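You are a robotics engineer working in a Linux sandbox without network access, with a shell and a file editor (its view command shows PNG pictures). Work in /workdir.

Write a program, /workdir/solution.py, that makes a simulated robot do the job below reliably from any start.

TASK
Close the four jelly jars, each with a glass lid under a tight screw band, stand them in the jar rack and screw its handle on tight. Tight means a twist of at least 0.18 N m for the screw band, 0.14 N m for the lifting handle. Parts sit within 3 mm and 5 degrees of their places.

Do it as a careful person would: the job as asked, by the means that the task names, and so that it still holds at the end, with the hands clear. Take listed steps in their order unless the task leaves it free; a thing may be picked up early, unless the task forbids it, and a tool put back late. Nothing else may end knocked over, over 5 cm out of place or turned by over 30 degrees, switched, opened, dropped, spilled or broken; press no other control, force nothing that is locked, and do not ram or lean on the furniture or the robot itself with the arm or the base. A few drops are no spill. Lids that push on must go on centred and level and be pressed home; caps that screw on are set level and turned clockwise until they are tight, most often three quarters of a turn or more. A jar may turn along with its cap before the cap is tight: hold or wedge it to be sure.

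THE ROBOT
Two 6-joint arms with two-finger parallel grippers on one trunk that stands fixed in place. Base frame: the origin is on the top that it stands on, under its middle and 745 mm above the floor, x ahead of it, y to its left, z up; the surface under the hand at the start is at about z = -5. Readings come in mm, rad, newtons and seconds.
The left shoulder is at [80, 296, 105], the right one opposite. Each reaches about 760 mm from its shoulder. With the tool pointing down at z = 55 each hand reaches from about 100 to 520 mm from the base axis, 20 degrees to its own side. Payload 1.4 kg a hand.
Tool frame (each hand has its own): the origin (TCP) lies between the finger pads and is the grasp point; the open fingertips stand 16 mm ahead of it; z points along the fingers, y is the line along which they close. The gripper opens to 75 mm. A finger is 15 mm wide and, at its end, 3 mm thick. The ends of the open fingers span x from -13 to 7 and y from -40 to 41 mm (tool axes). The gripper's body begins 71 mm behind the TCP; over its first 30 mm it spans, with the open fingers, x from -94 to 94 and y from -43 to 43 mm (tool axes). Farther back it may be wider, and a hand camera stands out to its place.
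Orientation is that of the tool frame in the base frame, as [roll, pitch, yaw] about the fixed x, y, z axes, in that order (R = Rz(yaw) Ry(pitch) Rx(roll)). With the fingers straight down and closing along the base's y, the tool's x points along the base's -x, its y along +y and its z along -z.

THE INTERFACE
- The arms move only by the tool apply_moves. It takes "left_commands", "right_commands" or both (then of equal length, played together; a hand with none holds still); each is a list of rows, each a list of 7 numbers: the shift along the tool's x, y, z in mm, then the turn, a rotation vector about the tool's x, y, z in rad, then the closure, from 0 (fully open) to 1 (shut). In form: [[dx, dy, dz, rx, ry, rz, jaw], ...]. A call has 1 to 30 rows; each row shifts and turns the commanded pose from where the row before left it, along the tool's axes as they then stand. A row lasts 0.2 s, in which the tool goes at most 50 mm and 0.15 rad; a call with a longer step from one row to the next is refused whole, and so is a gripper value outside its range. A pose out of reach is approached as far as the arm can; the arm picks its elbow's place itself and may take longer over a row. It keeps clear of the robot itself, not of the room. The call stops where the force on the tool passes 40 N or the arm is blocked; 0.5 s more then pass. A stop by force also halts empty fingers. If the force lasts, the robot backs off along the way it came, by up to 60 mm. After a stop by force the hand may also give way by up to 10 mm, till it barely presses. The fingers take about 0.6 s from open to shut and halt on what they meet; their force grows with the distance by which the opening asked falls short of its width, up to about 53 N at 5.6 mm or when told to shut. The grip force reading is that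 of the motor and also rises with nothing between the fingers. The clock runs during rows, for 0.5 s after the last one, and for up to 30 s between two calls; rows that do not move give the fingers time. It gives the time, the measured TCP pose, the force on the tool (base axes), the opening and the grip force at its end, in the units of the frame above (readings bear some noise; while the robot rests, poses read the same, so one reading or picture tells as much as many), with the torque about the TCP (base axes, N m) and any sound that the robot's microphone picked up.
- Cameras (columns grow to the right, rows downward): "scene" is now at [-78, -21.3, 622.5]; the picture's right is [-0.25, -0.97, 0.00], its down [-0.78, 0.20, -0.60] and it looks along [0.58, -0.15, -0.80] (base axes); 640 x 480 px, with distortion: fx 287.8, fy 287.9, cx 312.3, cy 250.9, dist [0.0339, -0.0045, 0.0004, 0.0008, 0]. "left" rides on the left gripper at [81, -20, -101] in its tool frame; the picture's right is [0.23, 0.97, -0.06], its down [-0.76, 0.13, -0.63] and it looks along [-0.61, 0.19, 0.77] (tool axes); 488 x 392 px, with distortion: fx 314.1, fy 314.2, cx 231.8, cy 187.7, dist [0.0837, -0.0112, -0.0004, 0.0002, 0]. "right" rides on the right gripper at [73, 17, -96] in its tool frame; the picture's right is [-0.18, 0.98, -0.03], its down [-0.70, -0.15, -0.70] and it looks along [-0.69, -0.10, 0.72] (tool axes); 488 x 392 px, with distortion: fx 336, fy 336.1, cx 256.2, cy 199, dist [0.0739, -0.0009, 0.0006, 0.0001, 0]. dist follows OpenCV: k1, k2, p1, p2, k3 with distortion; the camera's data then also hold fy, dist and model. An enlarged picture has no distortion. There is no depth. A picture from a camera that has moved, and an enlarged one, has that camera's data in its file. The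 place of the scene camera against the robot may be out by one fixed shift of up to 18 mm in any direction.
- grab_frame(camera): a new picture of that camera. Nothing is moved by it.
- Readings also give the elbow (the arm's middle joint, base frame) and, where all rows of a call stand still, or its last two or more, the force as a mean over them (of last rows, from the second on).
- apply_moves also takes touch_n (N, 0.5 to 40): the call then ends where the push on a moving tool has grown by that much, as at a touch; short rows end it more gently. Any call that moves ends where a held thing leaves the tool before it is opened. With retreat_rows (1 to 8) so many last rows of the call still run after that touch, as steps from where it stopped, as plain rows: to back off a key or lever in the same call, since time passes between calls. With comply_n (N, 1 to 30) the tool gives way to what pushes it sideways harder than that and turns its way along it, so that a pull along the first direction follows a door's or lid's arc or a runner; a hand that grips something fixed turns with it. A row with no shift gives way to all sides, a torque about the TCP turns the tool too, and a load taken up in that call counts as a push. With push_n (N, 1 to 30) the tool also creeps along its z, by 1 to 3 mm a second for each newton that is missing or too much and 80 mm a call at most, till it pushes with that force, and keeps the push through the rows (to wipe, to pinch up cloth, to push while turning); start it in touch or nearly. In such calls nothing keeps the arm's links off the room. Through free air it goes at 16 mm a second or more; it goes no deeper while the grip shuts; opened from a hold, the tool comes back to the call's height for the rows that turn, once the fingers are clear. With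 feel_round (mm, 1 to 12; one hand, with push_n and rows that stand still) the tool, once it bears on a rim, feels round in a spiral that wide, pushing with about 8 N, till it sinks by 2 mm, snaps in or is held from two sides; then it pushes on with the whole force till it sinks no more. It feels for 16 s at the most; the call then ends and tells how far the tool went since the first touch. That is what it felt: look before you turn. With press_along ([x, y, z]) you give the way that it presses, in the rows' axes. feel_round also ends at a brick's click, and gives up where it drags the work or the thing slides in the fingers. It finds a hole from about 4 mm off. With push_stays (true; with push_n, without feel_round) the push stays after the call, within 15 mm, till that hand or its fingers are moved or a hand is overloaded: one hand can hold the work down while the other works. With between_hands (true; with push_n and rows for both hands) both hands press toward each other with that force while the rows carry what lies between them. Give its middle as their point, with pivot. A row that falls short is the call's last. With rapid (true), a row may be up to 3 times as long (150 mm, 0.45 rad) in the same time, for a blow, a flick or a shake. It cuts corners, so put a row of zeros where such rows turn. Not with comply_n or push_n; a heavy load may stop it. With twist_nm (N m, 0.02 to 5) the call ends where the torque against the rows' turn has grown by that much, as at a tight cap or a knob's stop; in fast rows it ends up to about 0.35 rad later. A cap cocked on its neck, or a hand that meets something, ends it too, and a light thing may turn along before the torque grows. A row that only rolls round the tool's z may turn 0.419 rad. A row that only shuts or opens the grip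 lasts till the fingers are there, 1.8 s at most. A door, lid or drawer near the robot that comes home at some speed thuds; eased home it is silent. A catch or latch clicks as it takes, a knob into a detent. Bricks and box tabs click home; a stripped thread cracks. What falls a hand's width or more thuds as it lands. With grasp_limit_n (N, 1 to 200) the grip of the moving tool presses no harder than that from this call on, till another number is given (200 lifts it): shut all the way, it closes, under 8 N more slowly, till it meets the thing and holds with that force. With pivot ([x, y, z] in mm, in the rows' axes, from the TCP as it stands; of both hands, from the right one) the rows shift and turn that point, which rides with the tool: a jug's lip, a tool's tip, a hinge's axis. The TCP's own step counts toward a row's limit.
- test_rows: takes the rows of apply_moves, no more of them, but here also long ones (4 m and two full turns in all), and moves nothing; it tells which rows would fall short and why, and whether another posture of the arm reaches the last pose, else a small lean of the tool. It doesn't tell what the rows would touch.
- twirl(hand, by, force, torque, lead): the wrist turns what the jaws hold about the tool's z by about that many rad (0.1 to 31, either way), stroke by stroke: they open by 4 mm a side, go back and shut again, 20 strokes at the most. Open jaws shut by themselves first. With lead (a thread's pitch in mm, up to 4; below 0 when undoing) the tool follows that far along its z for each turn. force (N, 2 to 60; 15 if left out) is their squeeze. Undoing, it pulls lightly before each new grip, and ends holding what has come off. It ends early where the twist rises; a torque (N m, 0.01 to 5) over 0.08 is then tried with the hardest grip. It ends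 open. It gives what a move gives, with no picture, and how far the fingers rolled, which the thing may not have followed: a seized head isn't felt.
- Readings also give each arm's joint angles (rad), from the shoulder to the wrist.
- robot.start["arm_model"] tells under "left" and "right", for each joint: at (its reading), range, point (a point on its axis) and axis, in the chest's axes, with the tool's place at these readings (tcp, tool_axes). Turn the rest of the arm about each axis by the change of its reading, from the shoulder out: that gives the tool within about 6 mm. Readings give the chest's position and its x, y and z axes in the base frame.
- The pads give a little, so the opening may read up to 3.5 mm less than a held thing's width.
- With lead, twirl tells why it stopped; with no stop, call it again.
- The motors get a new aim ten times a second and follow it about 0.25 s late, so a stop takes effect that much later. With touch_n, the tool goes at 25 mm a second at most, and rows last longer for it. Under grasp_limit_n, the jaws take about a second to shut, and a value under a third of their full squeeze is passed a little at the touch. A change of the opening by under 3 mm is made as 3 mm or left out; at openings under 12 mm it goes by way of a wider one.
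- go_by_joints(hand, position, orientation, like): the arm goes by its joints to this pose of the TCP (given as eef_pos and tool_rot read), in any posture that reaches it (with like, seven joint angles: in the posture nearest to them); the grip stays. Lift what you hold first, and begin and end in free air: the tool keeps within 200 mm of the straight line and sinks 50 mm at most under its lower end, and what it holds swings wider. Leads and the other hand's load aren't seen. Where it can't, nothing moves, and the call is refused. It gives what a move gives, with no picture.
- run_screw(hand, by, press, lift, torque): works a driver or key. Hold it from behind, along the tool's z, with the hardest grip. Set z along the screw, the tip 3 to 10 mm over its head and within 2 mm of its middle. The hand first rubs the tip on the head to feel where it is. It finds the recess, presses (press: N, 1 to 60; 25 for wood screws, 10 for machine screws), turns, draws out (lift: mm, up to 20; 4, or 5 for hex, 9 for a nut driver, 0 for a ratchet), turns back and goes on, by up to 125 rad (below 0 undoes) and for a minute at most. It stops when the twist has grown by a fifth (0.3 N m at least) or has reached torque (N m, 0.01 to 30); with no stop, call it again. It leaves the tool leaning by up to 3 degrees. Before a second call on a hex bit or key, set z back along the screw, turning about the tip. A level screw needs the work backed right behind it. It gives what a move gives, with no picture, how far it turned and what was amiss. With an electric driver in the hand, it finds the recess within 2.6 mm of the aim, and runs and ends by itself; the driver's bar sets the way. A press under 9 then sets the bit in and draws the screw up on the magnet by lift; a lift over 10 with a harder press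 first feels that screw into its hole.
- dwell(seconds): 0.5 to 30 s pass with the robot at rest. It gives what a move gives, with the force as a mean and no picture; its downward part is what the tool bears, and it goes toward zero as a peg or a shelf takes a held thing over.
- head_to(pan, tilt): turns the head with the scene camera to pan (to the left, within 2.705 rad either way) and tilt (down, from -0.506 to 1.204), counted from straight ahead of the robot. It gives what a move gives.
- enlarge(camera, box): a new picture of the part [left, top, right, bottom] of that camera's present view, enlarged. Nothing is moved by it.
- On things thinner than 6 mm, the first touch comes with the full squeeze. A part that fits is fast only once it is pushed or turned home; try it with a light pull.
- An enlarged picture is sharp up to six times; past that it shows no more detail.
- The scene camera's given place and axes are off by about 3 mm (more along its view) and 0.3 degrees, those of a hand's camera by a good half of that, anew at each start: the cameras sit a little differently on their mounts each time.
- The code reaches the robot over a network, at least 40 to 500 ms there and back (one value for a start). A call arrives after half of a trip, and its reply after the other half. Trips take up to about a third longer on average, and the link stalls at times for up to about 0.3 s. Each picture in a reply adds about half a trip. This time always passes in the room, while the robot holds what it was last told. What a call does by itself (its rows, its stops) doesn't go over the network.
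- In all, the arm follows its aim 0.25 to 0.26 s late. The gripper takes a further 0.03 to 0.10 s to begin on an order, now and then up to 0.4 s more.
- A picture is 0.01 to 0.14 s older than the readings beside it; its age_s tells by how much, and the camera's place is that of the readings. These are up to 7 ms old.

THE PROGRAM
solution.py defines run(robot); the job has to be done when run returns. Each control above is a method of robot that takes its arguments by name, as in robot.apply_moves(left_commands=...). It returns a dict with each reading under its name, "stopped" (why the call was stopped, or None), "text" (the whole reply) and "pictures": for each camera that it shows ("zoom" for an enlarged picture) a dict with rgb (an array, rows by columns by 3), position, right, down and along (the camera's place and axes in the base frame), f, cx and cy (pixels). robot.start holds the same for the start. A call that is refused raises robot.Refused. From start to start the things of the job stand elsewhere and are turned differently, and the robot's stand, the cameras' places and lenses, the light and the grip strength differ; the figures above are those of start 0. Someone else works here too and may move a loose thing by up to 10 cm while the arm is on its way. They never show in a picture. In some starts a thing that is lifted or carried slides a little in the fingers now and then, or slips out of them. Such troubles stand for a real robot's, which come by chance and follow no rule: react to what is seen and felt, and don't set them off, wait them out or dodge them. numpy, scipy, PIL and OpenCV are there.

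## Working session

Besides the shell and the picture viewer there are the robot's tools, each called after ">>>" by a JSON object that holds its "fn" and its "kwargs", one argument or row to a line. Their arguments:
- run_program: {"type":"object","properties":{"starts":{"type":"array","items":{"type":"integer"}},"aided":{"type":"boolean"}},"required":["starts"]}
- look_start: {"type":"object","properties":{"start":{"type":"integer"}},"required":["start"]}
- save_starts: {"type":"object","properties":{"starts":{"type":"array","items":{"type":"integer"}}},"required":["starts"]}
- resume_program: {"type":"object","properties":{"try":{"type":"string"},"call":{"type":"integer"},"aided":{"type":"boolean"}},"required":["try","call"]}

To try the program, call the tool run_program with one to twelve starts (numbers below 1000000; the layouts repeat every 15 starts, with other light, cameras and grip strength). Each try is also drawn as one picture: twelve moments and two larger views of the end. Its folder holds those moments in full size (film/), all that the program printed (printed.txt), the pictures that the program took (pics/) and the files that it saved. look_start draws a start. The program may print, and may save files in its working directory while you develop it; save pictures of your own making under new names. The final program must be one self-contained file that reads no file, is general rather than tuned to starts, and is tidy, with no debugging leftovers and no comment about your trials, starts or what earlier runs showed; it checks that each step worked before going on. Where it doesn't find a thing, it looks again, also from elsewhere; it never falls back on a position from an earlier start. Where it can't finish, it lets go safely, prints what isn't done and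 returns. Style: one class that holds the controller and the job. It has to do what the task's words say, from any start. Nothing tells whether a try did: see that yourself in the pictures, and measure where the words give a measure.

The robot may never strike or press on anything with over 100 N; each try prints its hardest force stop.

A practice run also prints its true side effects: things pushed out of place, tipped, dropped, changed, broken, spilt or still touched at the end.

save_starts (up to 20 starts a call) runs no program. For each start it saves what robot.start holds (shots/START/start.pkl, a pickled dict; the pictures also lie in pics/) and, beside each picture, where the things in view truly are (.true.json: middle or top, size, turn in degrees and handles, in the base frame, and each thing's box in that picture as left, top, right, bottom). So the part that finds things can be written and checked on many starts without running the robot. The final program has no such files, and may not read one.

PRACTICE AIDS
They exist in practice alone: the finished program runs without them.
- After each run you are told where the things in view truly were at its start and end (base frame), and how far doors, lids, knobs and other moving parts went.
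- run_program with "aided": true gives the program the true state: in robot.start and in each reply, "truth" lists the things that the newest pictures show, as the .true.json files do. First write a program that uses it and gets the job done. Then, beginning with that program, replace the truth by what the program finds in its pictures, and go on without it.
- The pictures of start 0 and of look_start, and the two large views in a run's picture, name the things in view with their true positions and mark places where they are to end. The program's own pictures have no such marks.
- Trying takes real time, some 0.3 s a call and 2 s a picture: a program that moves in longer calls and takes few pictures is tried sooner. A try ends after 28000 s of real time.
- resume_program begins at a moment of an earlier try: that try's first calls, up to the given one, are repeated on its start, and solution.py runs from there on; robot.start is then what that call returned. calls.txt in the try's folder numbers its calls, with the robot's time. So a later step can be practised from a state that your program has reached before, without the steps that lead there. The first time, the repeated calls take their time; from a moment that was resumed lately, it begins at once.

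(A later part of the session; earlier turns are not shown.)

```bash
cd /workdir; cat dev/20_plan.py dev/30_cam.py
```

```text
    # ---------------------------------------------------------------- keeping clear

    @staticmethod
    def hand_spheres(arm, width):
        """Rows of x, y, z and radius that fill the hand, in the tool frame; the fingers come first."""
        finger = [(3, 2, 12, 4), (2, 4, 0, 6), (-11, 4, -2, 5), (1, 6, -15, 7), (-23, 6, -16, 7), (0, 9, -32, 9),
                  (-18, 9, -32, 9), (-36, 9, -32, 9), (-3, 11, -56, 12), (-30, 11, -56, 12), (-54, 11, -56, 12)]
        spheres = [(x, side * (width / 2 + y), z, r) for x, y, z, r in finger for side in (-1, 1)]
        spheres += [(x, y, -88, 22) for x in (-75, -44, -13) for y in (-23, 23)]
        spheres += [(-44, 0, -130, 38), (-44, 0, -167, 42)]
        camera = origin(arm.mount) + (8, 0, -11)
        return np.array(spheres + [(*camera, 20), (20, camera[Y] / 2, -115, 13), (50, camera[Y], -115, 13)])

    @staticmethod
    def thing_spheres(thing):
        """Rows of x, y, z and radius that fill a thing, in its own frame."""
        if thing.kind == "handle":
            return np.array([(0, 0, 10, 14), (0, -22, 34, 9), (0, 0, 34, 9), (0, 22, 34, 9)], float)
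        size = min(thing.height / 2, 13)
        rings = [circle(thing.radius - size + 1, z, 6) for z in {size, thing.height / 2, thing.height - size}]
        return np.insert(np.concatenate(rings), 3, size, axis=1)

    def spheres(self, arm, joints, width=None, load=None):
        """World centres and radii of spheres that fill load, hand and arm, and how many may graze the table."""
        upper, fore, wrist, tool = self.links(arm, joints)
        hand = self.hand_spheres(arm, arm.width if width is None else width)
        thing, held = load or (arm.load, arm.load_pose)
        grazing = 16
        if thing:
            carried = self.thing_spheres(thing)
            hand = np.vstack([np.column_stack([moved(held, carried[:, :3]), carried[:, 3]]), hand])
            grazing += len(carried)
        parts = [(tool, hand), (wrist, np.array([(-42, 0, 0, 38), (-25, 0, -40, 42), (0, 0, -74, 45)])),
                 (fore, np.array([(-60, 0, z, 42) for z in (40, 95, 145, 195)])),
                 (upper, np.array([(0, 0, 205, 42), (0, 0, 264, 52)]))]
        centres = np.concatenate([moved(frame, rows[:, :3]) for frame, rows in parts], -2)
        return centres, np.concatenate([rows[:, 3] for _, rows in parts]), grazing

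    def fixtures(self):
        """Upright cylinders, as rows of x, y, radius and top, round the head's pole and the arms' feet."""
        middle = (self.base(self.arms[0]) + self.base(self.arms[1]))[:2] / 2 - (60, 0)
        rows = [(*(middle - (22, 0)), 34, 250), (*middle, 58, 48)]
        for arm in self.arms:
            x, y, _ = self.base(arm)
            rows += [(x + 5, y, 55, 160)] + [(x + dx, y + dy, 26, 22) for dx in (-24, 9) for dy in (-88, -52, 52, 88)]
        return rows

    def obstacles(self, ignore=()):
        """Upright cylinders, as rows of x, y, radius and top, round everything where it was last seen."""
        rows = self.fixtures()
        for thing in self.known() + self.missing():
            if thing.pose is not None and not any(thing is other for other in ignore):
                x, y, z = self.middle(thing)
                standing = abs(thing.pose[Z, Z]) > 0.9
                radius = thing.radius if standing else np.hypot(thing.radius, thing.height / 2)
                rows.append((x, y, radius, z + thing.height / 2 if standing else 2 * z))
        x, y, _ = origin(self.rack)
        rows += [(x, y, PLATE_RADIUS, PLATE_TOP + RING_HEIGHT), (x, y, 7, POST_TOP)]
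        return np.vstack([rows, self.clutter])

    def clearance(self, arm, joints, ignore=(), width=None, load=None, others_joints=PARKED, grazing=True):
        """Least distance from load, hand and arm to anything else, for each row of joint angles."""
        centres, radii, low = self.spheres(arm, joints, width, load)
        cylinders = self.obstacles(ignore)
        aside = np.hypot(centres[..., None, X] - cylinders[:, 0], centres[..., None, Y] - cylinders[:, 1])
        aside, above = aside - cylinders[:, 2], centres[..., None, Z] - cylinders[:, 3]
        gaps = np.where((aside > 0) & (above > 0), np.hypot(aside, above), np.maximum(aside, above))
        unseen = max((thing.height + 5 for thing in self.missing() if not (arm.load or thing.searches)), default=0)
        gaps = np.minimum(gaps.min(-1), centres[..., Z] - unseen + 25 * grazing * (np.arange(len(radii)) < low))
        other_centres, other_radii, _ = self.spheres(self.other(arm), others_joints)
        distances, nearest = cKDTree(other_centres).query(centres, k=6)
        return (np.minimum(gaps, (distances - other_radii[nearest]).min(-1)) - radii).min(-1)

    def strain(self, arm, poses, costs=0.0, **scene):
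        """Add to the costs of candidates how awkward each is; its poses lie along the last axis of the stack.
        Those that are impossible, or among many far from the best, get inf."""
        joints = self.solve(arm, poses).reshape(-1, poses.shape[-3], 6)
        wrist = ((joints[..., 4] - np.pi / 2) ** 2 + 0.25 * joints[..., 5] ** 2).mean(-1)
        room = self.joint_room(arm, joints).min(-1)
        cramped = (np.maximum(0.14 - room, 0) / 0.05) ** 2 + np.maximum(0.045 - room, 0) / 0.003
        for refused in arm.refused:
            cramped += np.maximum(200 - norm((joints - refused) * LEVERS, axis=-1).min(-1), 0) / 6
        least = np.broadcast_to(costs, poses.shape[:-3]).ravel() + wrist + cramped
        order = np.argsort(least)[:np.isfinite(least).sum()]
        totals = np.full(len(least), np.inf)
        for batch in np.split(order, range(400, len(order), 400)):
            if not len(batch) or least[batch[0]] > totals.min():
                break
            gap = self.clearance(arm, joints[batch], **scene).min(-1)
            totals[batch] = least[batch] + np.where(gap > 1, (np.maximum(22 - gap, 0) / 6) ** 2, np.inf)
        return totals.reshape(poses.shape[:-3])

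    def withdrawn(self, arm, joints, ups, backs, pitches):
        """Joint angles, where there are any, of a pose that is raised, drawn back and pitched outward."""
        pose = self.links(arm, joints)[-1]
        plane = shift_to(origin(pose)) @ turn(Z, arm.side * joints[0])
        up, back, pitch = np.array(list(itertools.product(ups, backs, pitches))).T
        found = self.solve(arm, plane @ shift(-back, 0, up) @ turn(Y, -pitch) @ inv(plane) @ pose)
        return found[np.isfinite(found[:, 0])]

    def waypoints(self, arm, joints):
        """Joint angles to pass through on the way to or from the given ones, which come first."""
        raised = self.withdrawn(arm, joints, (0, 30, 60, 100, 150, 220), (0, 60, 150), (0, 0.2, 0.4, 0.7))
        backed = self.solve(arm, self.links(arm, joints)[-1] @ shift(z=[-40, -80]))
        may_spill = arm.load and arm.load.kind == "jar" and arm.load.stage < THREADED and self.upright(arm.load)
        folded = [] if may_spill else [np.append(joints[0], PARKED[1:])]
        return np.vstack([joints, raised, backed[np.isfinite(backed[:, 0])], *folded])

    def travel(self, arm, goal, margin=25.0):
        """Go to joint angles or a pose by a short way that keeps clear of everything."""
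        goal = self.angles(arm, goal) if goal.ndim == 2 else goal
        if self.joint_room(arm, goal) < 0:
            raise RuntimeError(f"a pose is out of the {arm.name} arm's reach")
        self.accept_pose(arm)
        start = self.joints(arm)
        scene = dict(others_joints=self.joints(self.other(arm)), grazing=False)
        ends = np.array([start, goal])
        end_gaps, end_points = self.clearance(arm, ends, **scene), origin(self.links(arm, ends)[-1])

        def crowding(first, last):
            path = np.linspace(first, last, int(norm((last - first) * LEVERS) / 20) + 2)
            gaps = self.clearance(arm, path, **scene)
            from_ends = norm(origin(self.links(arm, path)[-1])[:, None] - end_points, axis=-1)
            from_ends = np.maximum(from_ends - 40 * arm.hemmed_in, 0)
            escape = np.minimum(0.4 * from_ends, np.maximum(-end_gaps, 0))
            wanted = np.minimum(margin, (end_gaps + escape + 0.2 * from_ends).min(-1))
            if (gaps < np.minimum(wanted - 3, wanted / 2)).any():
                return np.inf
            return 4 * np.maximum(wanted - gaps, 0).max() ** 2

        def tipping(joints):
            if not arm.load:
                return np.zeros(len(joints))
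            return 3000 * (1 - (self.links(arm, joints)[-1] @ arm.load_pose)[:, Z, Z]) * (arm.load.kind == "jar")

        outs, ins = self.waypoints(arm, start), self.waypoints(arm, goal)
        lengths = ((norm((outs - start) * LEVERS, axis=1) + tipping(outs))[:, None]
                   + norm((outs[:, None] - ins) * LEVERS, axis=2) * 0.9
                   + norm((ins - goal) * LEVERS, axis=1) + tipping(ins))
        out_costs, in_costs, best, corners = {}, {}, np.inf, None
        for i, j in zip(*np.unravel_index(np.argsort(lengths, axis=None), lengths.shape)):
            if lengths[i, j] >= best:
                break
            if i not in out_costs:
                out_costs[i] = crowding(start, outs[i])
            if j not in in_costs:
                in_costs[j] = crowding(ins[j], goal)
            cost = lengths[i, j] + out_costs[i] + in_costs[j]
            if cost < best and (cost := cost + crowding(outs[i], ins[j])) < best:
                best, corners = cost, [start] + [outs[i]] * int(i > 0) + [ins[j]] * int(j > 0) + [goal]
        arm.hemmed_in = 0 if corners else arm.hemmed_in + 1
        if not corners:
            raise RuntimeError(f"there is no free way for the {arm.name} arm")
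        self.follow(arm, [np.linspace(a, b, 41) for a, b in zip(corners, corners[1:])], 0.7 if arm.load else 0.88)

    # ---------------------------------------------------------------- cameras

    @staticmethod
    def lens(picture):
        """A picture with its camera's data; the camera's pose is as the robot gives it."""
        axes = Rotation.from_matrix(np.transpose([picture["right"], picture["down"], picture["along"]]))
        given = pose_of(axes, picture["position"])
        return SimpleNamespace(
            rgb=picture["rgb"], size=np.array(picture["rgb"].shape[1::-1]), given=given, pose=given,
            focal=np.array([picture["f"], picture.get("fy", picture["f"])]),
            centre=np.array([picture["cx"], picture["cy"]]),
            distortion=np.array(picture.get("dist", np.zeros(5)), float))

    @staticmethod
    def project(view, points):
        local = (points - origin(view.pose)) @ view.pose[:3, :3]
        x, y = np.moveaxis(local[..., :2] / np.maximum(local[..., 2:], 1), -1, 0)
        k1, k2, p1, p2, _ = view.distortion
        r2 = np.minimum(x * x + y * y, 2.5)
        scale = 1 + k1 * r2 + k2 * r2 * r2 + np.clip(2 * (p1 * y + p2 * x), -0.1, 0.1)
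        return view.centre + view.focal * np.stack([x * scale + p2 * r2, y * scale + p1 * r2], -1)

    @staticmethod
    def unproject(view, pixels, height):
        """Where the rays through pixels meet the level plane at that height."""
        flat = ((np.asarray(pixels, float) - view.centre) / view.focal).reshape(-1, 1, 2)
        flat = cv2.undistortPoints(flat, np.eye(3), view.distortion)[:, 0]
        rays = np.insert(flat, 2, 1, axis=1) @ view.pose[:3, :3].T
        return origin(view.pose) + rays * (height - view.pose[Z, 3]) / np.minimum(rays[:, 2:], -1e-3)

    @staticmethod
    def sample(image, pixels):
        pixels = np.clip(pixels, -9, 9999).astype(np.float32)
        return cv2.remap(image, pixels, None, cv2.INTER_LINEAR, borderMode=cv2.BORDER_REPLICATE)

    def place_camera(self, view, arm):
        """Set a view's true world pose from the one given for it, and note what the robot hides in it."""
        if arm:
            view.pose = self.tool(arm, view.given @ inv(arm.given_mount)) @ arm.mount
        else:
            view.pose = shift(z=self.scene_lift) @ view.given
        view.arm = arm
        view.visible = self.unhidden(view)
        return view

    def look(self, arm=None, point=None, radius=None):
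        """A picture from a hand's camera or else the head's, enlarged to a ball round a point if one is given."""
        name = arm.name if arm else "scene"
        whole = self.lenses[name]
        if arm:
            whole.given = self.read_pose(name) @ arm.given_mount
        if point is not None:
            pixels = self.project(self.place_camera(whole, arm), point + radius * BALL)
            half = np.clip((np.ptp(pixels, axis=0) / whole.size).max(), 1 / 6, 1) * whole.size / 2
            middle = np.clip((pixels.min(0) + pixels.max(0)) / 2, half, whole.size - half)
            if half[0] < 0.46 * whole.size[0]:
                box = [int(value) for value in (*(middle - half), *(middle + half))]
                return self.place_camera(self.lens(self.robot.enlarge(camera=name, box=box)["pictures"]["zoom"]), arm)
        view = self.lens(self.robot.grab_frame(camera=name)["pictures"][name])
        whole.given = view.given
        return self.place_camera(view, arm)

    def turn_head(self, pan):
        self.reading = self.robot.head_to(pan=float(pan), tilt=0.95)
        return self.look()

    @staticmethod
    def log_colours(view, blur=0.7):
        return np.log(cv2.GaussianBlur(view.rgb.astype(np.float32), (0, 0), blur) + 8)

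    # ---------------------------------------------------------------- the rack as a calibration target

    def plate_holes(self, view, centre):
        """Places of round dark spots, on the level plane through a point near the rack."""
        steps = np.arange(-170, 170, 0.5)
        plane = np.dstack([*np.meshgrid(steps, steps), np.zeros((len(steps),) * 2)]) + centre
        image = np.log(self.sample(view.rgb.mean(2, dtype=np.float32), self.project(view, plane)) + 8)
        ticks = np.arange(-11, 12) * 0.5
        hole = np.clip(np.hypot(*np.meshgrid(ticks, ticks)) - 2.5, 0, 1).astype(np.float32)
        match = np.pad(cv2.matchTemplate(image, hole, cv2.TM_CCOEFF_NORMED), 11)
        depth = np.pad(cv2.matchTemplate(image, hole, cv2.TM_CCOEFF), 11) / (hole.var() * hole.size)
        i, j = np.nonzero((match == cv2.dilate(match, np.ones((11, 11)))) & (match > 0.72) & (depth > 0.2))
        fine = [self.peak_offset(match[i, j - 1], match[i, j], match[i, j + 1]),
                self.peak_offset(match[i - 1, j], match[i, j], match[i + 1, j])]
        return plane[i, j, :2] + 0.5 * np.transpose(fine)

    @staticmethod
    def peak_offset(before, peak, after):
        return 0.5 * (before - after) / np.minimum(before + after - 2 * peak, -1e-6)

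    @staticmethod
    def lattice(spots):
        """The largest set of spots on one square grid, and their whole-number places on it."""
        tree = cKDTree(spots)
        pairs = tree.query_pairs(1.2 * HOLE_PITCH, output_type="ndarray")
        best = (spots[:0], spots[:0])
        if len(pairs) < 12:
            return best
        sides = spots[pairs[:, 0]] - spots[pairs[:, 1]]
        angle = np.angle(np.exp(4j * np.arctan2(sides[:, Y], sides[:, X])).sum()) / 4
        padded = np.insert(spots, 2, 1, axis=1)
        for seed in np.argsort(-tree.query_ball_point(spots, 2.3 * HOLE_PITCH, return_length=True))[:4]:
            grid = (spots - spots[seed]) @ turn(Z, angle)[:2, :2] / np.median(norm(sides, axis=1))
            for reach in (2.3, 3.5, 5, 7, 10, 15, 15):
                good = (np.abs(grid - grid.round()).max(1) < (0.25 if reach < 10 else 0.12))
                good &= norm(grid, axis=1) < reach
                if good.sum() < 5:
                    break
                warp = cv2.findHomography(spots[good], grid[good].round())[0] if good.sum() > 14 else None
                if warp is None:
                    grid = padded @ np.linalg.lstsq(padded[good], grid[good].round(), rcond=None)[0]
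                else:
                    grid = cv2.perspectiveTransform(spots[None], warp)[0]
            if good.sum() > len(best[0]):
                best = (spots[good], grid[good].round())
        return best

    def see_rack(self, view, guess, close=False):
        """World pose of the middle of the rack's plate, turned as near the guess as may be, or None.
        If the guess is likely to be close, a few holes that agree with it will do."""
        spots, grid = self.lattice(self.plate_holes(view, origin(guess)))
        warp = cv2.findHomography(grid, spots)[0] if len(spots) >= (12 if close else 25) else None
        if warp is None:
            return None
        greenness = self.log_colours(view) @ np.float32([-0.6, 1, -0.4])
        middles = np.array(list(itertools.product(range(-8, 9), repeat=2)))
        rims = []
        for radius in (PLATE_RADIUS - 4, PLATE_RADIUS + 5):
            rim = cv2.perspectiveTransform(circle(radius / HOLE_PITCH, count=60)[:, :2] + middles[:, None], warp)
            rims.append(self.sample(greenness, self.project(view, np.insert(rim, 2, guess[Z, 3], axis=2))))
        squares = ((grid - middles[:, None]) ** 2).sum(-1)
        scores = np.clip((rims[1] - rims[0]) / 0.1, 0, 1).sum(1) - 3 * ((squares > 53) | (squares < 1)).sum(1)
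        expected = moved(inv(guess), np.insert(spots, 2, guess[Z, 3], axis=1))
        agreement = np.abs(np.sqrt(squares) * HOLE_PITCH - norm(expected, axis=1)).max(1) < 0.45 * HOLE_PITCH
        scores += 12 * (close & agreement)
        second, first = np.argsort(scores)[-2:]
        if scores[first] < max(8, scores[second] + 3):
            return None
        holes = np.insert((grid - middles[first]) * HOLE_PITCH, 2, 0, axis=1)
        rays = moved(inv(view.pose), np.insert(spots, 2, guess[Z, 3], axis=1))
        rays = rays[:, :2] / rays[:, 2:]
        _, rotation, position = cv2.solvePnP(holes, rays, np.eye(3), None, flags=cv2.SOLVEPNP_IPPE)
        for _ in range(2):
            misses = norm(cv2.projectPoints(holes, rotation, position, np.eye(3), None)[0][:, 0] - rays, axis=1)
            good = misses <= 2.5 * np.median(misses)
            rotation, position = cv2.solvePnPRefineLM(holes[good], rays[good], np.eye(3), None, rotation, position)
        poses = view.pose @ pose_of(Rotation.from_rotvec(rotation.ravel()), position.ravel()) @ turn(Z, round_angles(4))
        pose = poses[np.argmax(poses[:, :3, X] @ guess[:3, X])]
        return pose if pose[Z, Z] > 0.95 else None

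    def viewpoints(self, arm, point, distances, gap):
        """Joint angles from which a hand's camera sees a point ahead of its fingers, and how good each is."""
        count = 30000
        slope, spin = self.random.uniform(0, 1.05, count), self.random.uniform(-np.pi, np.pi, (2, count))
        distance, gaze_angle = self.random.uniform(*distances, count), self.random.uniform(22, 36, count) * DEG
        gaze = shift_to(point) @ turn(Z, spin[0]) @ turn(Y, slope) @ DOWN @ turn(Z, spin[1]) @ shift(z=-distance)
        poses = gaze @ inv(shift_to(origin(arm.mount)) @ turn(Y, -gaze_angle))
        joints = self.solve(arm, poses)
        fit = (self.joint_room(arm, joints) > 0.08) & (np.abs(joints[:, 4] - np.pi / 2) < 0.55)
        chosen = np.flatnonzero(fit & (poses[:, Z, Z] < -0.6))[:500]
        gaps = self.clearance(arm, joints[chosen], grazing=False)
        chosen = chosen[gaps > np.clip(gaps.max(initial=0) - 10, 20, gap)]
        return joints[chosen], np.cos(slope[chosen]) * distances[0] / distance[chosen]

    def calibrate(self, arm):
        """Find an arm's joint offsets, its base and its camera's mount from views of the rack."""
        tried, sightings, plausible = [], [], True
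        while plausible and len(sightings) < 7 and len(tried) < 14:
            joints, merit = self.viewpoints(arm, origin(self.rack), (220, 520), 30 if sightings else 60)
            if not len(joints):
                break
            if tried:
                merit = merit * norm((joints[:, None] - tried) * (1, 1, 1, 1, 2, 1), axis=2).min(1)
            tried.append(joints[np.argmax(merit)])
            self.travel(arm, tried[-1], margin=35 if sightings else 60)
            view = self.look(arm, origin(self.rack), 125 if sightings else 175)
            seen = self.see_rack(view, self.rack)
            if seen is not None:
                self.colours(view)
                sightings.append((view.given @ inv(arm.given_mount), inv(view.pose) @ seen))
                misses = self.fit_arm(arm, sightings)
                plausible = misses.max() < 30 and apart(self.base(arm), origin(arm.given_foot)) < 45
                if len(sightings) > 3 and misses.max() > 8:
                    del sightings[np.argmax(misses)]
                    self.fit_arm(arm, sightings)
        if not plausible:
            arm.offsets, arm.foot, arm.mount = np.zeros(6), arm.given_foot, arm.given_mount
        self.park(arm)
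        arm.calibrated = not self.follow_rack() and plausible and len(sightings) > 3
        if not arm.calibrated:
            raise RuntimeError(f"the {arm.name} camera doesn't find the rack in its place")

    def fit_arm(self, arm, sightings):
        """Fit an arm's errors to sightings of the rack; returns how badly each agrees."""
        read_poses, racks = map(np.array, zip(*sightings))
        spreads = np.concatenate([np.array([0.5, 0.8, 0.8, 4, 4, 4]) * DEG, [15, 15, 12], [DEG, DEG, 0],
                                  [1.5] * 3, [0.2 * DEG] * 3])

        def misses(values):
            errors = values * spreads
            arm.offsets = errors[:6]
            arm.foot, arm.mount = arm.given_foot @ small_move(errors[6:12]), arm.given_mount @ small_move(errors[12:])
            miss = inv(self.rack) @ self.tool(arm, read_poses) @ arm.mount @ racks
            return np.hstack([origin(miss) / 0.5, rotation_vector(miss) / (0.1 * DEG)])

        fitted = least_squares(lambda values: np.append(misses(values), values), np.zeros(len(spreads)),
                               loss="soft_l1", f_scale=3)
        return norm(misses(fitted.x), axis=1)
```

```bash
cd /workdir; cat dev/40_find.py
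```

```text
    # ---------------------------------------------------------------- finding things

    @staticmethod
    def middle(thing):
        return origin(thing.pose @ shift(z=thing.height / 2))

    @staticmethod
    def upright(thing):
        return thing.pose[Z, Z] > 0.9

    @staticmethod
    def rest(thing, pose):
        """The way of resting on the table that is most like a pose."""
        return min(RESTS[thing.kind], key=lambda rest: abs(rest[Z, Z] - pose[Z, Z]))

    @staticmethod
    def on_rack(thing):
        return thing.stage >= (THREADED if thing.kind == "handle" else RACKED)

    def known(self, kind=None):
        """The things, of one kind or all, that are neither lost nor in a hand."""
        return [thing for thing in self.things if kind in (None, thing.kind) and not thing.lost
                and not any(thing is arm.load for arm in self.arms)]

    def missing(self):
        return [thing for thing in self.things if thing.lost]

    def blank(self, view, mask, points, margin=0.0):
        """Strike the outline of a convex body out of a mask."""
        depths = moved(inv(view.pose), points)[:, Z]
        if (depths > 10).sum() > 2:
            pixels = np.clip(self.project(view, points[depths > 10]), -9000, 9000)
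            outline = cv2.convexHull(pixels.round().astype(np.int32))
            cv2.fillConvexPoly(mask, outline, 0)
            cv2.polylines(mask, [outline], True, 0, 1 + int(2 * margin * view.focal[0] / max(depths.mean(), 80)))

    def hand_outline(self, view, arm, tool):
        """A mask that is 0 where a hand at that pose is in the way."""
        mask = np.ones(view.rgb.shape[:2], np.float32)
        for side in (-1, 1):
            finger = [(x, side * (arm.width / 2 + y), z) for xs, ys, z in FINGER_SECTIONS for x in xs for y in ys]
            self.blank(view, mask, moved(tool, finger))
        self.blank(view, mask, moved(tool, list(itertools.product((-95, 10), (-62, 62), (-100, -58)))))
        return mask

    def unhidden(self, view, point=None):
        """A mask that is 0 where the robot shows, or only those parts of it that may be in front of a point."""
        mask, eye = np.minimum(*(self.hand_outline(view, arm, self.tool(arm)) for arm in self.arms)), origin(view.pose)
        point = np.full(3, np.inf) if point is None else point
        for x, y, radius, top in self.fixtures():
            if apart((x, y), eye) - radius < apart(point, eye):
                self.blank(view, mask, rims((radius, 0), (radius, top)) + (x, y, 0))
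        for arm in self.arms:
            centres, radii, _ = self.spheres(arm, self.joints(arm), load=(None, None))
            upper = np.vstack([self.base(arm) + (15, 0, 0) + 42 * BALL, centres[-1] + 46 * BALL])
            parts = [centre + 1.15 * radius * BALL for centre, radius in zip(centres, radii)
                     if radius >= 20 and norm(centre - eye) > 170]
            for part in [upper] + parts:
                if norm(part - eye, axis=1).min() < norm(point - eye):
                    self.blank(view, mask, part)
        return mask

    def colours(self, view):
        """Masks of the table and of grey, pale, gold and red things, judged against the table's green."""
        logs = self.log_colours(view)
        name = view.arm.name if view.arm else "scene"
        if name not in self.table_colours:
            greenness = logs[..., 1] - np.maximum(logs[..., 0], logs @ np.float32([0.5, 0, 0.5]))
            self.table_colours[name] = np.median(logs[greenness > np.percentile(greenness, 80)], axis=0)
        logs = logs - self.table_colours[name]
        red, blue, light = logs[..., 0] - logs[..., 1], logs[..., 2] - logs[..., 1], logs.mean(2)
        glare = (view.rgb[..., 1] > 248) & (light < 0.25)
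        tinted = (0.6 * red + 0.4 * blue > 0.085) & ~glare
        masks = {"table": ~tinted & (np.abs(red - blue) < 0.3) & (light > (-1.2 if view.arm else -0.55)),
                 "grey": tinted & (red < 0.48) & (blue > -0.08),
                 "red": red > np.clip(0.5 - 0.4 * blue, 0.5, 0.72)}
        masks["gold"] = (blue < -0.2) & (red - blue > 0.42) & ~masks["red"]
        masks["pale"] = masks["grey"] & (light > -0.5)
        return {key: mask.astype(np.float32) for key, mask in masks.items()}

    def seen_share(self, view, mask, visible, pixels):
        """For each set of pixels, the share of its visible ones that lie on the mask, and the share visible."""
        inside = ((pixels >= 0) & (pixels <= view.size - 1)).all(-1)
        columns, rows = np.moveaxis(np.clip(pixels.round(), 0, view.size - 1).astype(int), -1, 0)
        weights = visible[rows, columns] * inside
        return (mask[rows, columns] * weights).sum(-1) / np.maximum(weights.sum(-1), 1), weights.mean(-1)

    def table_map(self, views, colour, height=0.0):
        """For each cell of the table, the share of views that show that colour at that height over it, or NaN."""
        points = CELLS[:, :, None] + (0, 0, height)
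        shares, counts = np.sum([self.seen_share(view, self.colours(view)[colour], view.visible,
                                                 self.project(view, points)) for view in views], 0)
        return np.where(counts > 0, shares / np.maximum(counts, 1), np.nan)

    @staticmethod
    def disc(radius):
        ticks = np.arange(-int(radius / CELL), int(radius / CELL) + 1) * CELL
        return (np.hypot(*np.meshgrid(ticks, ticks)) <= radius).astype(np.uint8)

    def roundness(self, inside, outside, radius, gap):
        """For each cell, how well one map fills a disc round it and another a ring that gap farther out."""
        disc, ring = self.disc(radius), self.disc(radius + gap + 2 * CELL) - np.pad(self.disc(radius + gap), 2)
        return (cv2.filter2D(np.nan_to_num(inside, nan=0.5), -1, disc / disc.sum())
                * cv2.filter2D(np.nan_to_num(outside, nan=0.5), -1, ring / ring.sum()))

    def gaze_at_rack(self, guess):
        self.turn_head(np.arctan2(guess[Y, 3], guess[X, 3] + 80) / 2)
        return self.see_rack(self.look(None, origin(guess), 150), guess)

    def find_rack(self, views, heading=0.0):
        """World pose of the rack's plate as the head's camera sees it, or None."""
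        score = self.roundness(self.table_map(views, "grey"), self.table_map(views, "table"), PLATE_RADIUS - 10, 20)
        for _ in range(3):
            place = CELLS[np.unravel_index(np.argmax(score), score.shape)] + (0, 0, PLATE_TOP)
            seen = self.gaze_at_rack(shift_to(place) @ turn(Z, heading))
            if seen is not None:
                return seen
            score[apart(CELLS, place) < 100] = 0
        return None

    def follow_rack(self):
        """See whether the rack has been moved, and if so note its new place and that of all that is on it."""
        seen = self.gaze_at_rack(self.rack)
        if seen is None:
            seen = self.find_rack([self.turn_head(pan) for pan in HEAD_PANS], rotation_vector(self.rack)[Z])
        if seen is None:
            return False
        change, rim = levelled(seen, PLATE_TOP) @ inv(self.rack), moved(self.rack, circle(PLATE_RADIUS))
        if apart(moved(change, rim), rim).max() < 5:
            return False
        self.rack = change @ self.rack
        for thing in filter(self.on_rack, self.things):
            thing.pose, thing.lost = change @ thing.pose, False
        return True

    def map_table(self, views):
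        """Note where the table is seen, and fence off whatever is large and not the table."""
        table = self.table_map(views, "table")
        foreign = (table < 0.22) & (apart(CELLS, origin(self.rack)) > 135)
        large = cv2.morphologyEx(foreign.astype(np.uint8), cv2.MORPH_OPEN, self.disc(65))
        large = cv2.morphologyEx(cv2.dilate(large, self.disc(60)) & foreign, cv2.MORPH_OPEN, self.disc(40))
        large = cv2.dilate(large, self.disc(20)) & foreign
        reach = np.minimum(*(apart(CELLS, self.base(arm)) for arm in self.arms))
        self.searchable = (cv2.erode(large, self.disc(40)) == 0) & (CELLS[..., X] > -60) & (reach < 720)
        closed = cv2.morphologyEx((table >= 0.4).astype(np.uint8), cv2.MORPH_CLOSE, self.disc(70))
        self.on_table = cv2.erode(closed & ~large, self.disc(60)) > 0
        large[(CELLS[..., X] < 150) | (reach < 260)] = 0
        edge = large > cv2.erode(large, self.disc(CELL))
        edge[::8, ::8] |= large[::8, ::8] > 0
        posts = CELLS[edge & (reach < 820)]
        posts = posts[np.unique(posts[:, :2] // 40, axis=0, return_index=True)[1], :2]
        self.clutter = np.column_stack([posts, np.tile((FENCE_MARGIN, FENCE_HEIGHT), (len(posts), 1))])

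    def find_pan(self, views):
        """Fence off the copper pan's rim, which overhangs its foot."""
        copper = self.table_map(views, "red", PAN_HEIGHT) + self.table_map(views, "gold", PAN_HEIGHT)
        score = self.roundness(copper, 1 - copper, PAN_RADIUS, 0) * (CELLS[..., X] > 300)
        if score.max() > 0.4:
            x, y, _ = CELLS[np.unravel_index(np.argmax(score), score.shape)]
            self.clutter = np.vstack([self.clutter, (x, y, PAN_RADIUS + 1.5 * CELL, PAN_HEIGHT + 4)])

    def likely_poses(self, view, masks, visible, thing):
        """A few poses, the best first, at which a patch of the thing's colour and outline stands out."""
        (colour, least), banded = HUES[thing.kind], thing.stage >= THREADED
        patches = masks[colour] + banded * masks["gold"]
        image = 0.3 * patches + 0.7 * (1 - masks["table"])
        bodies = [body[::9] for body, _ in self.edges(thing)]
        solid, depths = (bodies[:1], [0.9, 0.75]) if thing.kind == "band" else (bodies, [0.85, 0.3, 0.65])
        cores = [body.mean(0) + np.resize(depths, (len(body), 1)) * (body - body.mean(0)) for body in solid]
        outward = circle(1, count=16)[:, :2]
        places = CELLS[self.searchable & (apart(CELLS, origin(self.rack)) > PLATE_RADIUS)]
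        near, far = (np.multiply(*self.seen_share(view, patches, visible, self.project(
            view, places[:, None] + (0, 0, thing.height / 2) + BALL * thing.radius * scale))) for scale in (0.7, 2.5))
        chosen = np.flatnonzero(near > min(least / 2, 0.2))
        chosen = chosen[np.argsort((1.5 * far - near)[chosen])[:300]]
        thirds = [(x * CELL / 3, y * CELL / 3, 0) for x in (-1, 0, 1) for y in (-1, 0, 1)]
        places = (places[chosen, None] + thirds).reshape(-1, 3)
        found = []
        may_lie = thing.pose is not None and thing.stage != LIDDED and thing.kind != "lid"
        for rest in RESTS[thing.kind][:1 + may_lie] * (len(places) > 0):
            poses = shift_to(places)[:, None] @ turn(Z, round_angles(1 if abs(rest[Z, Z]) > 0.9 else 20)) @ rest
            poses = poses.reshape(-1, 4, 4)
            pixels = self.project(view, moved(poses, np.vstack(cores)))
            within, seen = self.seen_share(view, image, visible, pixels)
            coloured, _ = self.seen_share(view, patches, visible, pixels[:, :len(cores[0])])
            good = (within > 0.55) & (seen > 0.6) & (coloured > least * (1 if thing.pose is None else 0.7))
            if banded:
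                gold, _ = self.seen_share(view, masks["gold"], visible, self.project(view, moved(poses, cores[1])))
                good, coloured = good & (gold > 0.2), np.minimum(coloured, 0.3 + gold)
            poses, within, coloured, seen = poses[good], within[good], coloured[good], seen[good]
            pixels = self.project(view, moved(poses, np.vstack(bodies)))
            margins = 7 * view.focal[0] / moved(inv(view.pose), origin(poses))[:, Z]
            pixels = np.take_along_axis(pixels, np.argmax(pixels @ outward.T, axis=1)[..., None], axis=1)
            pixels += margins[:, None, None] * outward
            around, seen_around = self.seen_share(view, image, visible, pixels)
            coloured_around, _ = self.seen_share(view, patches, visible, pixels)
            scores = np.maximum(within - around, 0.3 + 0.65 * coloured - 2 * coloured_around)
            scores -= 0.3 * (2 - seen - seen_around)
            for _ in range(3):
                if scores.max(initial=0) > 0.5:
                    found.append((scores.max(), poses[np.argmax(scores)]))
                    scores[apart(origin(poses), origin(found[-1][1])) < thing.radius] = 0
        return [pose for _, pose in sorted(found, key=lambda item: -item[0])[:4]]

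    def identify(self, view, masks, visible, thing):
        """Look for a lost thing in a view.  Loose parts that a jar turns out to have shed count as lost."""
        if self.on_rack(thing) and not view.arm:
            thing.lost = self.measure(None, thing, thing.pose)[1] < GOOD_FIT
        loose = thing.kind == "jar" and thing.stage < (TIGHT if thing.searches else THREADED)
        stages = [OPEN] if thing.kind == "handle" else range(thing.stage, -1, -1) if loose else [thing.stage]
        for stage in stages if thing.lost else []:
            trial = SimpleNamespace(**vars(thing))
            self.set_stage(trial, stage)
            fits = [self.measure(view.arm, trial, guess) for guess in self.likely_poses(view, masks, visible, trial)]
            pose, score = max(fits, key=lambda fit: fit[1], default=(None, 0.0))
            if thing.pose is not None and FAIR_FIT < score < 0.75:
                pose, score = max((pose, score), self.measure(view.arm, trial, pose), key=lambda fit: fit[1])
            if score > GOOD_FIT + 0.2 * (thing.kind == "lid"):
                self.things += [self.new_thing(kind, pose) for kind in COVERS[stage:thing.stage] if loose]
                self.clutter = self.clutter[apart(self.clutter, origin(pose)) > 75]
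                self.set_stage(thing, stage)
                thing.pose, thing.lost, thing.searches = pose, False, 0
                return

    def take_stock(self, view):
        """Note which things a fresh view shows to be gone, and find in it those that are lost.
        Returns whether all that it shows is still where it was."""
        masks, unhidden = self.colours(view), self.clear_sight(view, origin(view.pose) * (1, 1, 0))
        visible = unhidden.copy()

        def gone(points):
            bare, seen = self.seen_share(view, masks["table"], unhidden, self.project(view, points))
            steep = view.pose[Z, 3] > 0.45 * apart(points.mean(0), origin(view.pose))
            return bool(steep and seen > 0.6 and bare > 0.5)

        before = [(thing, origin(thing.pose)) for thing in self.known() if not self.on_rack(thing)]
        for thing, _ in before:
            thing.lost = gone(moved(thing.pose, self.thing_spheres(thing)[:, :3] * (1.15, 1.15, 1)))
        self.blank(view, visible, moved(self.rack, rims((PLATE_RADIUS, 0), (PLATE_RADIUS, 12))), 3)
        for thing in self.known():
            self.blank(view, visible, moved(thing.pose, self.hull(thing)), 3)
        absent = set()
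        for thing in self.missing():
            if (thing.kind, thing.stage) not in absent:
                self.identify(view, masks, visible, thing)
            if thing.lost:
                absent.add((thing.kind, thing.stage))
            else:
                self.blank(view, visible, moved(thing.pose, self.hull(thing)), 3)
        rack_stays = not any(map(gone, moved(self.rack, circle(PLATE_RADIUS - 20)).reshape(6, -1, 3)))
        return rack_stays and not any(thing.lost or apart(origin(thing.pose), place) > 20 for thing, place in before)

    def look_over(self, point):
        """Take stock round a point with the nearer hand's camera; returns the view, or None if there is none."""
        arm = self.nearest_arm(shift_to(point))
        joints, merit = self.viewpoints(arm, point, (250, 480), 25)
        if not len(joints):
            return None
        self.park(self.other(arm))
        self.travel(arm, joints[np.argmax(merit)])
        view = self.look(arm)
        self.take_stock(view)
        return view

    def search(self):
        """Look for the lost things: with the head, then with the hands wherever the head sees no bare table."""
        views = []
        for pan in HEAD_PANS:
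            if not self.missing():
                return
            for arm in self.arms:
                self.park(arm)
            views.append(self.turn_head(pan))
            self.take_stock(views[-1])
        table = self.table_map(views, "table")
        doubt = self.searchable * (CELLS[..., X] > 0) * ~(table > 0.3) * np.where(self.on_table, 1.0, 0.3)
        for _ in range(20):
            for x, y, radius, _ in self.obstacles(self.missing()):
                doubt[apart(CELLS, (x, y)) < radius + CELL] = 0
            room = cv2.filter2D(doubt, -1, self.disc(35) / self.disc(35).sum())
            if not self.missing() or room.max() < 0.1:
                break
            cell = np.unravel_index(np.argmax(room), room.shape)
            doubt[apart(CELLS, CELLS[cell]) < 50] = 0
            if view := self.look_over(CELLS[cell]):
                bare = (self.table_map([view], "table") > 0.3).astype(np.uint8)
                doubt[cv2.erode(bare, self.disc(CELL)) > 0] = 0
        for thing in self.missing():
            thing.searches += 1
        if self.missing():
            raise RuntimeError(f"a {self.missing()[0].kind} is nowhere to be seen")

    def search_afresh(self):
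        """Search more widely, and for all loose things again in case a lost one was taken for another."""
        self.searchable = cv2.dilate(self.searchable.astype(np.uint8), self.disc(20)) > 0
        self.things.sort(key=lambda thing: not thing.lost)
        for thing in self.things:
            thing.lost |= thing.stage == OPEN
        self.search()

    def survey(self):
        """Fold the arms out of the way, find the rack and the loose things, and map the table."""
        early_views = [self.turn_head(pan) for pan in HEAD_PANS[1:]]
        for arm in self.arms:
            start = self.joints(arm)
            raised = np.append(start[0], PARKED[1:])
            self.follow(arm, [np.linspace(start, raised, 41), np.linspace(raised, PARKED, 41)], 0.88)
        for aside in (0, 0.25, -0.25):
            views = [self.turn_head(pan + aside) for pan in HEAD_PANS]
            seen = self.find_rack(views)
            if seen is not None:
                break
        else:
            raise RuntimeError("the rack is nowhere to be seen")
        self.scene_lift = PLATE_TOP - seen[Z, 3]
        self.rack = levelled(seen, PLATE_TOP)
        for view in views + early_views:
            view.pose = shift(z=self.scene_lift) @ view.given
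        self.map_table(views + early_views)
        self.find_pan(views + early_views)
        for pan in HEAD_PANS:
            if self.missing():
                self.take_stock(self.turn_head(pan))
```

```bash
cd /workdir; cat dev/45_fit.py; cat dev/x_drop.py dev/x_run.py dev/final_run.py
```

```text
    # ---------------------------------------------------------------- measuring things

    @staticmethod
    def edges(thing, pose=None):
        """A thing's model.  That of a jar includes what is on it, and differs at a lying pose."""
        if thing.kind != "jar":
            return EDGES[thing.kind]
        lying = pose is not None and pose[Z, Z] < 0.9
        if thing.stage == OPEN:
            return EDGES["lying jar" if lying else "jar"]
        top = "lid" if thing.stage == LIDDED else "band"
        parts = [(body + (0, 0, thing.height - SIZES[top][1]), mix) for body, mix in EDGES[top][:2]]
        if lying:
            return EDGES["lying jar"][:2] + parts[:1]
        return [(np.vstack([EDGES["jar"][0][0], parts[0][0]]), None), *parts]

    def hull(self, thing):
        return np.vstack([body for body, _ in self.edges(thing)])

    def outlines(self, view, visible, edges, pose):
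        """Visible points on a model's outlines: in its own frame, their outward normals, and their colour mixes."""
        points, normals, mixes = [], [], []
        for body, mix in edges:
            pixels = self.project(view, moved(pose, body))
            corners = cv2.convexHull(pixels.astype(np.float32), returnPoints=False)[:, 0]
            corners = np.append(corners, corners[0])
            sides = np.diff(pixels[corners], axis=0)
            run = np.concatenate([[0], np.cumsum(norm(sides, axis=1))])
            stations = np.linspace(0, run[-1], STATIONS, endpoint=False)
            points.append(np.transpose([np.interp(stations, run, column) for column in body[corners].T]))
            normals.append(sides[np.searchsorted(run, stations, "right") - 1, ::-1] * (1, -1))
            mixes.append(np.tile(mix or (0, 0, 0), (len(stations), 1)))
        points, normals, mixes = np.vstack(points), np.vstack(normals), np.vstack(mixes)
        shown = self.seen_share(view, visible, visible, self.project(view, moved(pose, points))[:, None])[1] > 0
        return points[shown], normals[shown] / norm(normals[shown], axis=1, keepdims=True), mixes[shown]

    def edge_strength(self, image, pixels, across, mixes):
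        """How much the colour changes at pixels (points x trials x 2), over the step across of each point."""
        change = self.sample(image, pixels - across[:, None]) - self.sample(image, pixels + across[:, None])
        light = change.mean(-1, keepdims=True)
        plain = norm(change - 0.65 * light, axis=-1)
        return np.where(mixes.any(1)[:, None], np.maximum((change * mixes[:, None]).sum(-1), 0) / 2, plain)

    def fit(self, view, edges, guess, spreads, reach, visible):
        """Fit a model's edges to a view.  The guess may be off by reach across the view; spreads are its likely
        errors along and about its own axes.  Returns the pose and the share of the edges that were found."""
        eye, middle = origin(inv(guess) @ view.pose), edges[0][0].mean(0)
        edges = [(body, mix) for body, mix in edges
                 if len(body) > STATIONS or (eye - body.mean(0)) @ (body.mean(0) - middle) > 0]
        per_mm = view.focal[0] / max(moved(inv(view.pose) @ guess, [middle])[0, Z], 30)
        points, normals, mixes = self.outlines(view, visible, edges, guess)
        if len(points) < 25:
            return guess, 0.0
        trials = np.mgrid[-reach:reach + 1, -reach:reach + 1].reshape(2, -1).T
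        pixels = self.project(view, moved(guess, points))
        strength = self.edge_strength(self.log_colours(view, 0.5 * per_mm), pixels[:, None] + trials * per_mm,
                                      normals * 0.7 * per_mm, mixes)
        targets = pixels + trials[np.argmax((strength / (strength + 0.08)).mean(0))] * per_mm
        image, values, sharp = self.log_colours(view, max(0.1 * per_mm, 0.7)), np.zeros(6), slice(None)

        def pose_at(values):
            return guess @ small_move(values * spreads * np.repeat([1, DEG], 3))

        def residuals(values):
            misses = ((self.project(view, moved(pose_at(values), points)) - targets) * normals).sum(1)[sharp] / per_mm
            return np.append(np.tanh(misses / (0.6 * window)) * 1.5 * window + 0.1 * misses, values)

        for window in (2.5, 1.8, 1.2, 0.8, 0.6, 0.6):
            values = least_squares(residuals, values).x
            points, normals, mixes = self.outlines(view, visible, edges, pose_at(values))
            if len(points) < 25:
                return guess, 0.0
            offsets, rows = np.linspace(-2, 2, 41) * window, np.arange(len(points))
            pixels = self.project(view, moved(pose_at(values), points))
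            strength = self.edge_strength(image, pixels[:, None] + normals[:, None] * offsets[:, None] * per_mm,
                                          normals * max(0.2 * per_mm, 1), mixes)
            peaks = (strength[:, 1:-1] >= strength[:, :-2]) & (strength[:, 1:-1] >= strength[:, 2:])
            best = 1 + np.argmax(peaks * (np.sqrt(strength) * np.exp(-0.5 * (offsets / window) ** 2))[:, 1:-1], axis=1)
            sharp = (strength[rows, best] > 0.035) & peaks[rows, best - 1]
            found = offsets[best] + 0.1 * window * self.peak_offset(*(strength[rows, best + k] for k in (-1, 0, 1)))
            targets = pixels + normals * found[:, None] * per_mm
        matched = sharp & (np.abs(found) < max(0.45, 1 / per_mm))
        return pose_at(values), matched.sum() / max(len(matched), 0.6 * STATIONS * len(edges))

    def clear_sight(self, view, point, target=None):
        """A mask that is 0 where the robot, its load or a thing hides the surroundings of a point."""
        visible = self.unhidden(view, point) if target else view.visible.copy()
        placed = [(thing, thing.pose) for thing in self.known()
                  if apart(self.middle(thing), origin(view.pose)) < apart(point, origin(view.pose))]
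        placed += [(arm.load, self.tool(arm) @ arm.load_pose) for arm in self.arms if arm.load]
        for thing, pose in placed:
            if thing is not target and pose[Z, 3] + thing.height > point[Z]:
                for body, _ in self.edges(thing):
                    self.blank(view, visible, moved(pose, body), 1.5)
        return visible

    def looks_right(self, view, red, visible, thing, pose):
        """Whether red shows where it should: not on top of a closed jar, and on a lid's rim only if it is upturned."""
        if thing.kind == "lid":
            upturned = pose[Z, Z] < 0
            rim = self.project(view, moved(pose, circle(18.5, 6 if upturned else thing.height)))
            return (self.seen_share(view, red, visible, rim)[0] > 0.4) == upturned
        mouth = self.project(view, moved(pose, rims((4, 78), (9, 78))))
        jelly, seen = self.seen_share(view, red, visible, mouth)
        return not (thing.kind == "jar" and thing.stage > OPEN and pose[Z, Z] > 0.9 and seen > 0.5 and jelly > 0.7)

    def measure(self, arm, thing, guess, reach=12):
        """Pose of a thing that rests near the guess, from an enlarged picture, and how well its model fits."""
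        middle = origin(guess @ shift(z=thing.height / 2))
        view = self.look(arm, middle, np.hypot(thing.radius, thing.height / 2) + reach)
        stand = levelled(guess @ shift_to(self.edges(thing)[0][0].mean(0)), middle[Z])
        on_stand = inv(stand) @ guess
        edges = [(moved(on_stand, body), mix) for body, mix in self.edges(thing, guess)]
        visible, red = self.clear_sight(view, middle, thing), self.colours(view)["red"]
        has_heading = thing.kind == "handle" or abs(guess[Z, Z]) < 0.9
        if has_heading:
            turns = turn(Z, np.array([0, -14, 14, 173, 187][:3 if guess[Z, Z] > 0.9 else 5]) * DEG)
        else:
            turns = turn(X, round_angles(2 if thing.kind in COVERS else 1))
        lean = 3 if thing.kind == "jar" and thing.lost and thing.pose is not None and not has_heading else 0.4
        fits = [self.fit(view, edges, trial, (8, 8, 3, lean, lean, 10 * has_heading), reach, visible)
                for trial in stand @ turns]
        scores = [score * self.looks_right(view, red, visible, thing, pose @ on_stand) for pose, score in fits]
        pose = fits[np.argmax(scores)][0]
        if not (thing.kind == "handle" and self.on_rack(thing)):
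            height = (self.rest(thing, guess) @ inv(on_stand))[Z, 3] + PLATE_TOP * self.on_rack(thing)
            ray = origin(pose) - origin(view.pose)
            pose = shift_to(0.7 * (height - pose[Z, 3]) * ray / ray[Z]) @ pose
        return pose @ on_stand, max(scores) / (1 - LABEL_SHARE * (thing.kind == "jar" and has_heading))

class Dropper(Debug):
    def lift(s,arm,thing):
        super().lift(arm,thing); s.spy.armed=s.spy.rng.random()<.12 and s.spy.drops<2
    def play(s,arm,joints,**k):
        if arm.load and s.spy.armed and 'travel' in s.where() and len(joints)>5:
            s.spy.armed=False; s.spy.drops+=1; n=int(s.spy.rng.integers(1,min(len(joints)-3,7))); kind=arm.load.kind+str(arm.load.stage)
            c=arm.given_foot@inv(arm.foot)@s.links(arm,joints[:n+3]-arm.offsets)[-1]; st=inv(np.concatenate([[arm.command],c[:-1]]))@c; arm.command=c[-1]
            rows=[[*map(float,r),1.0 if i<n else 1-(arm.width+5)/75] for i,r in enumerate(np.hstack([origin(st),rotation_vector(st)]))]
            s.reading=s.robot.apply_moves(**{arm.name+'_commands':rows}); s.accept_pose(arm); s.set_fingers(arm,0); s.robot.dwell(seconds=2); s.look()
            s.say('DROP',kind,origin(s.links(arm,joints[n])[-1]),[(t['name'].split()[-1],t['centre'],t['tilt']) for t in s.spy.truth if t['tilt']>5 and 'leaf' not in t['name']])
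            raise RuntimeError('drop '+kind)
        return super().play(arm,joints,**k)
    def note(s,e):
        s.say('SETBACK', e, [f.name for f in traceback.extract_tb(e.__traceback__)][1:]); s.spy.setbacks = vars(s.spy).get('setbacks', 0) + 1
        if s.spy.setbacks > s.spy.most: raise KeyError('enough')
def run(robot):
    j=Dropper(robot); j.spy.most=16; j.spy.drops=0; j.spy.armed=False; j.spy.rng=np.random.default_rng(int(abs(sum(robot.start['left_eef_pos']))*10))
    try: j.work()
    except Exception as e: print('ERR',e); j.say(traceback.format_exc())
    finally: j.save(); print([t.stage for t in j.things if t.kind in('jar','handle')], j.spy.drops)
def probe(j):
    h=j.known('handle')[0]; j.turn_head(np.arctan2(h.pose[Y,3],h.pose[X,3]+80)/2)
    for t in j.known(): j.measure(None,t,t.pose)
    arm,grip,_=j.plan_stroke(h); j.take_hold(arm,h,grip); out=[]
    def yaws(): j.look(arm); return [t['yaw'] for t in j.spy.truth if t['name'] in('lifting handle','jar rack')]
    a=yaws()
    for k in range(9):
        JarJob.stroke(j,arm,h.pose,DEG*(k>0),0,1); j.send(arm,np.zeros((2,6))); out.append(round(float(j.reading[arm.name+'_wrist_torque'][2]),2))
        if abs(out[-1]-out[0])>.25: break
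    j.say('PROBE',a,yaws(),out); j.let_go(arm,h); j.park(arm)
def run(robot):
    j=Debug(robot); j.spy.most=9
    try:
        j.work()
        if not j.undone(): probe(j)
    except Exception as e: print('ERR',e); j.say(traceback.format_exc())
    finally: j.save(); print([t.stage for t in j.things if t.kind in('jar','handle')], round(time.time()-j.spy.t0))

def run(robot):
    JarJob(robot).work()
```

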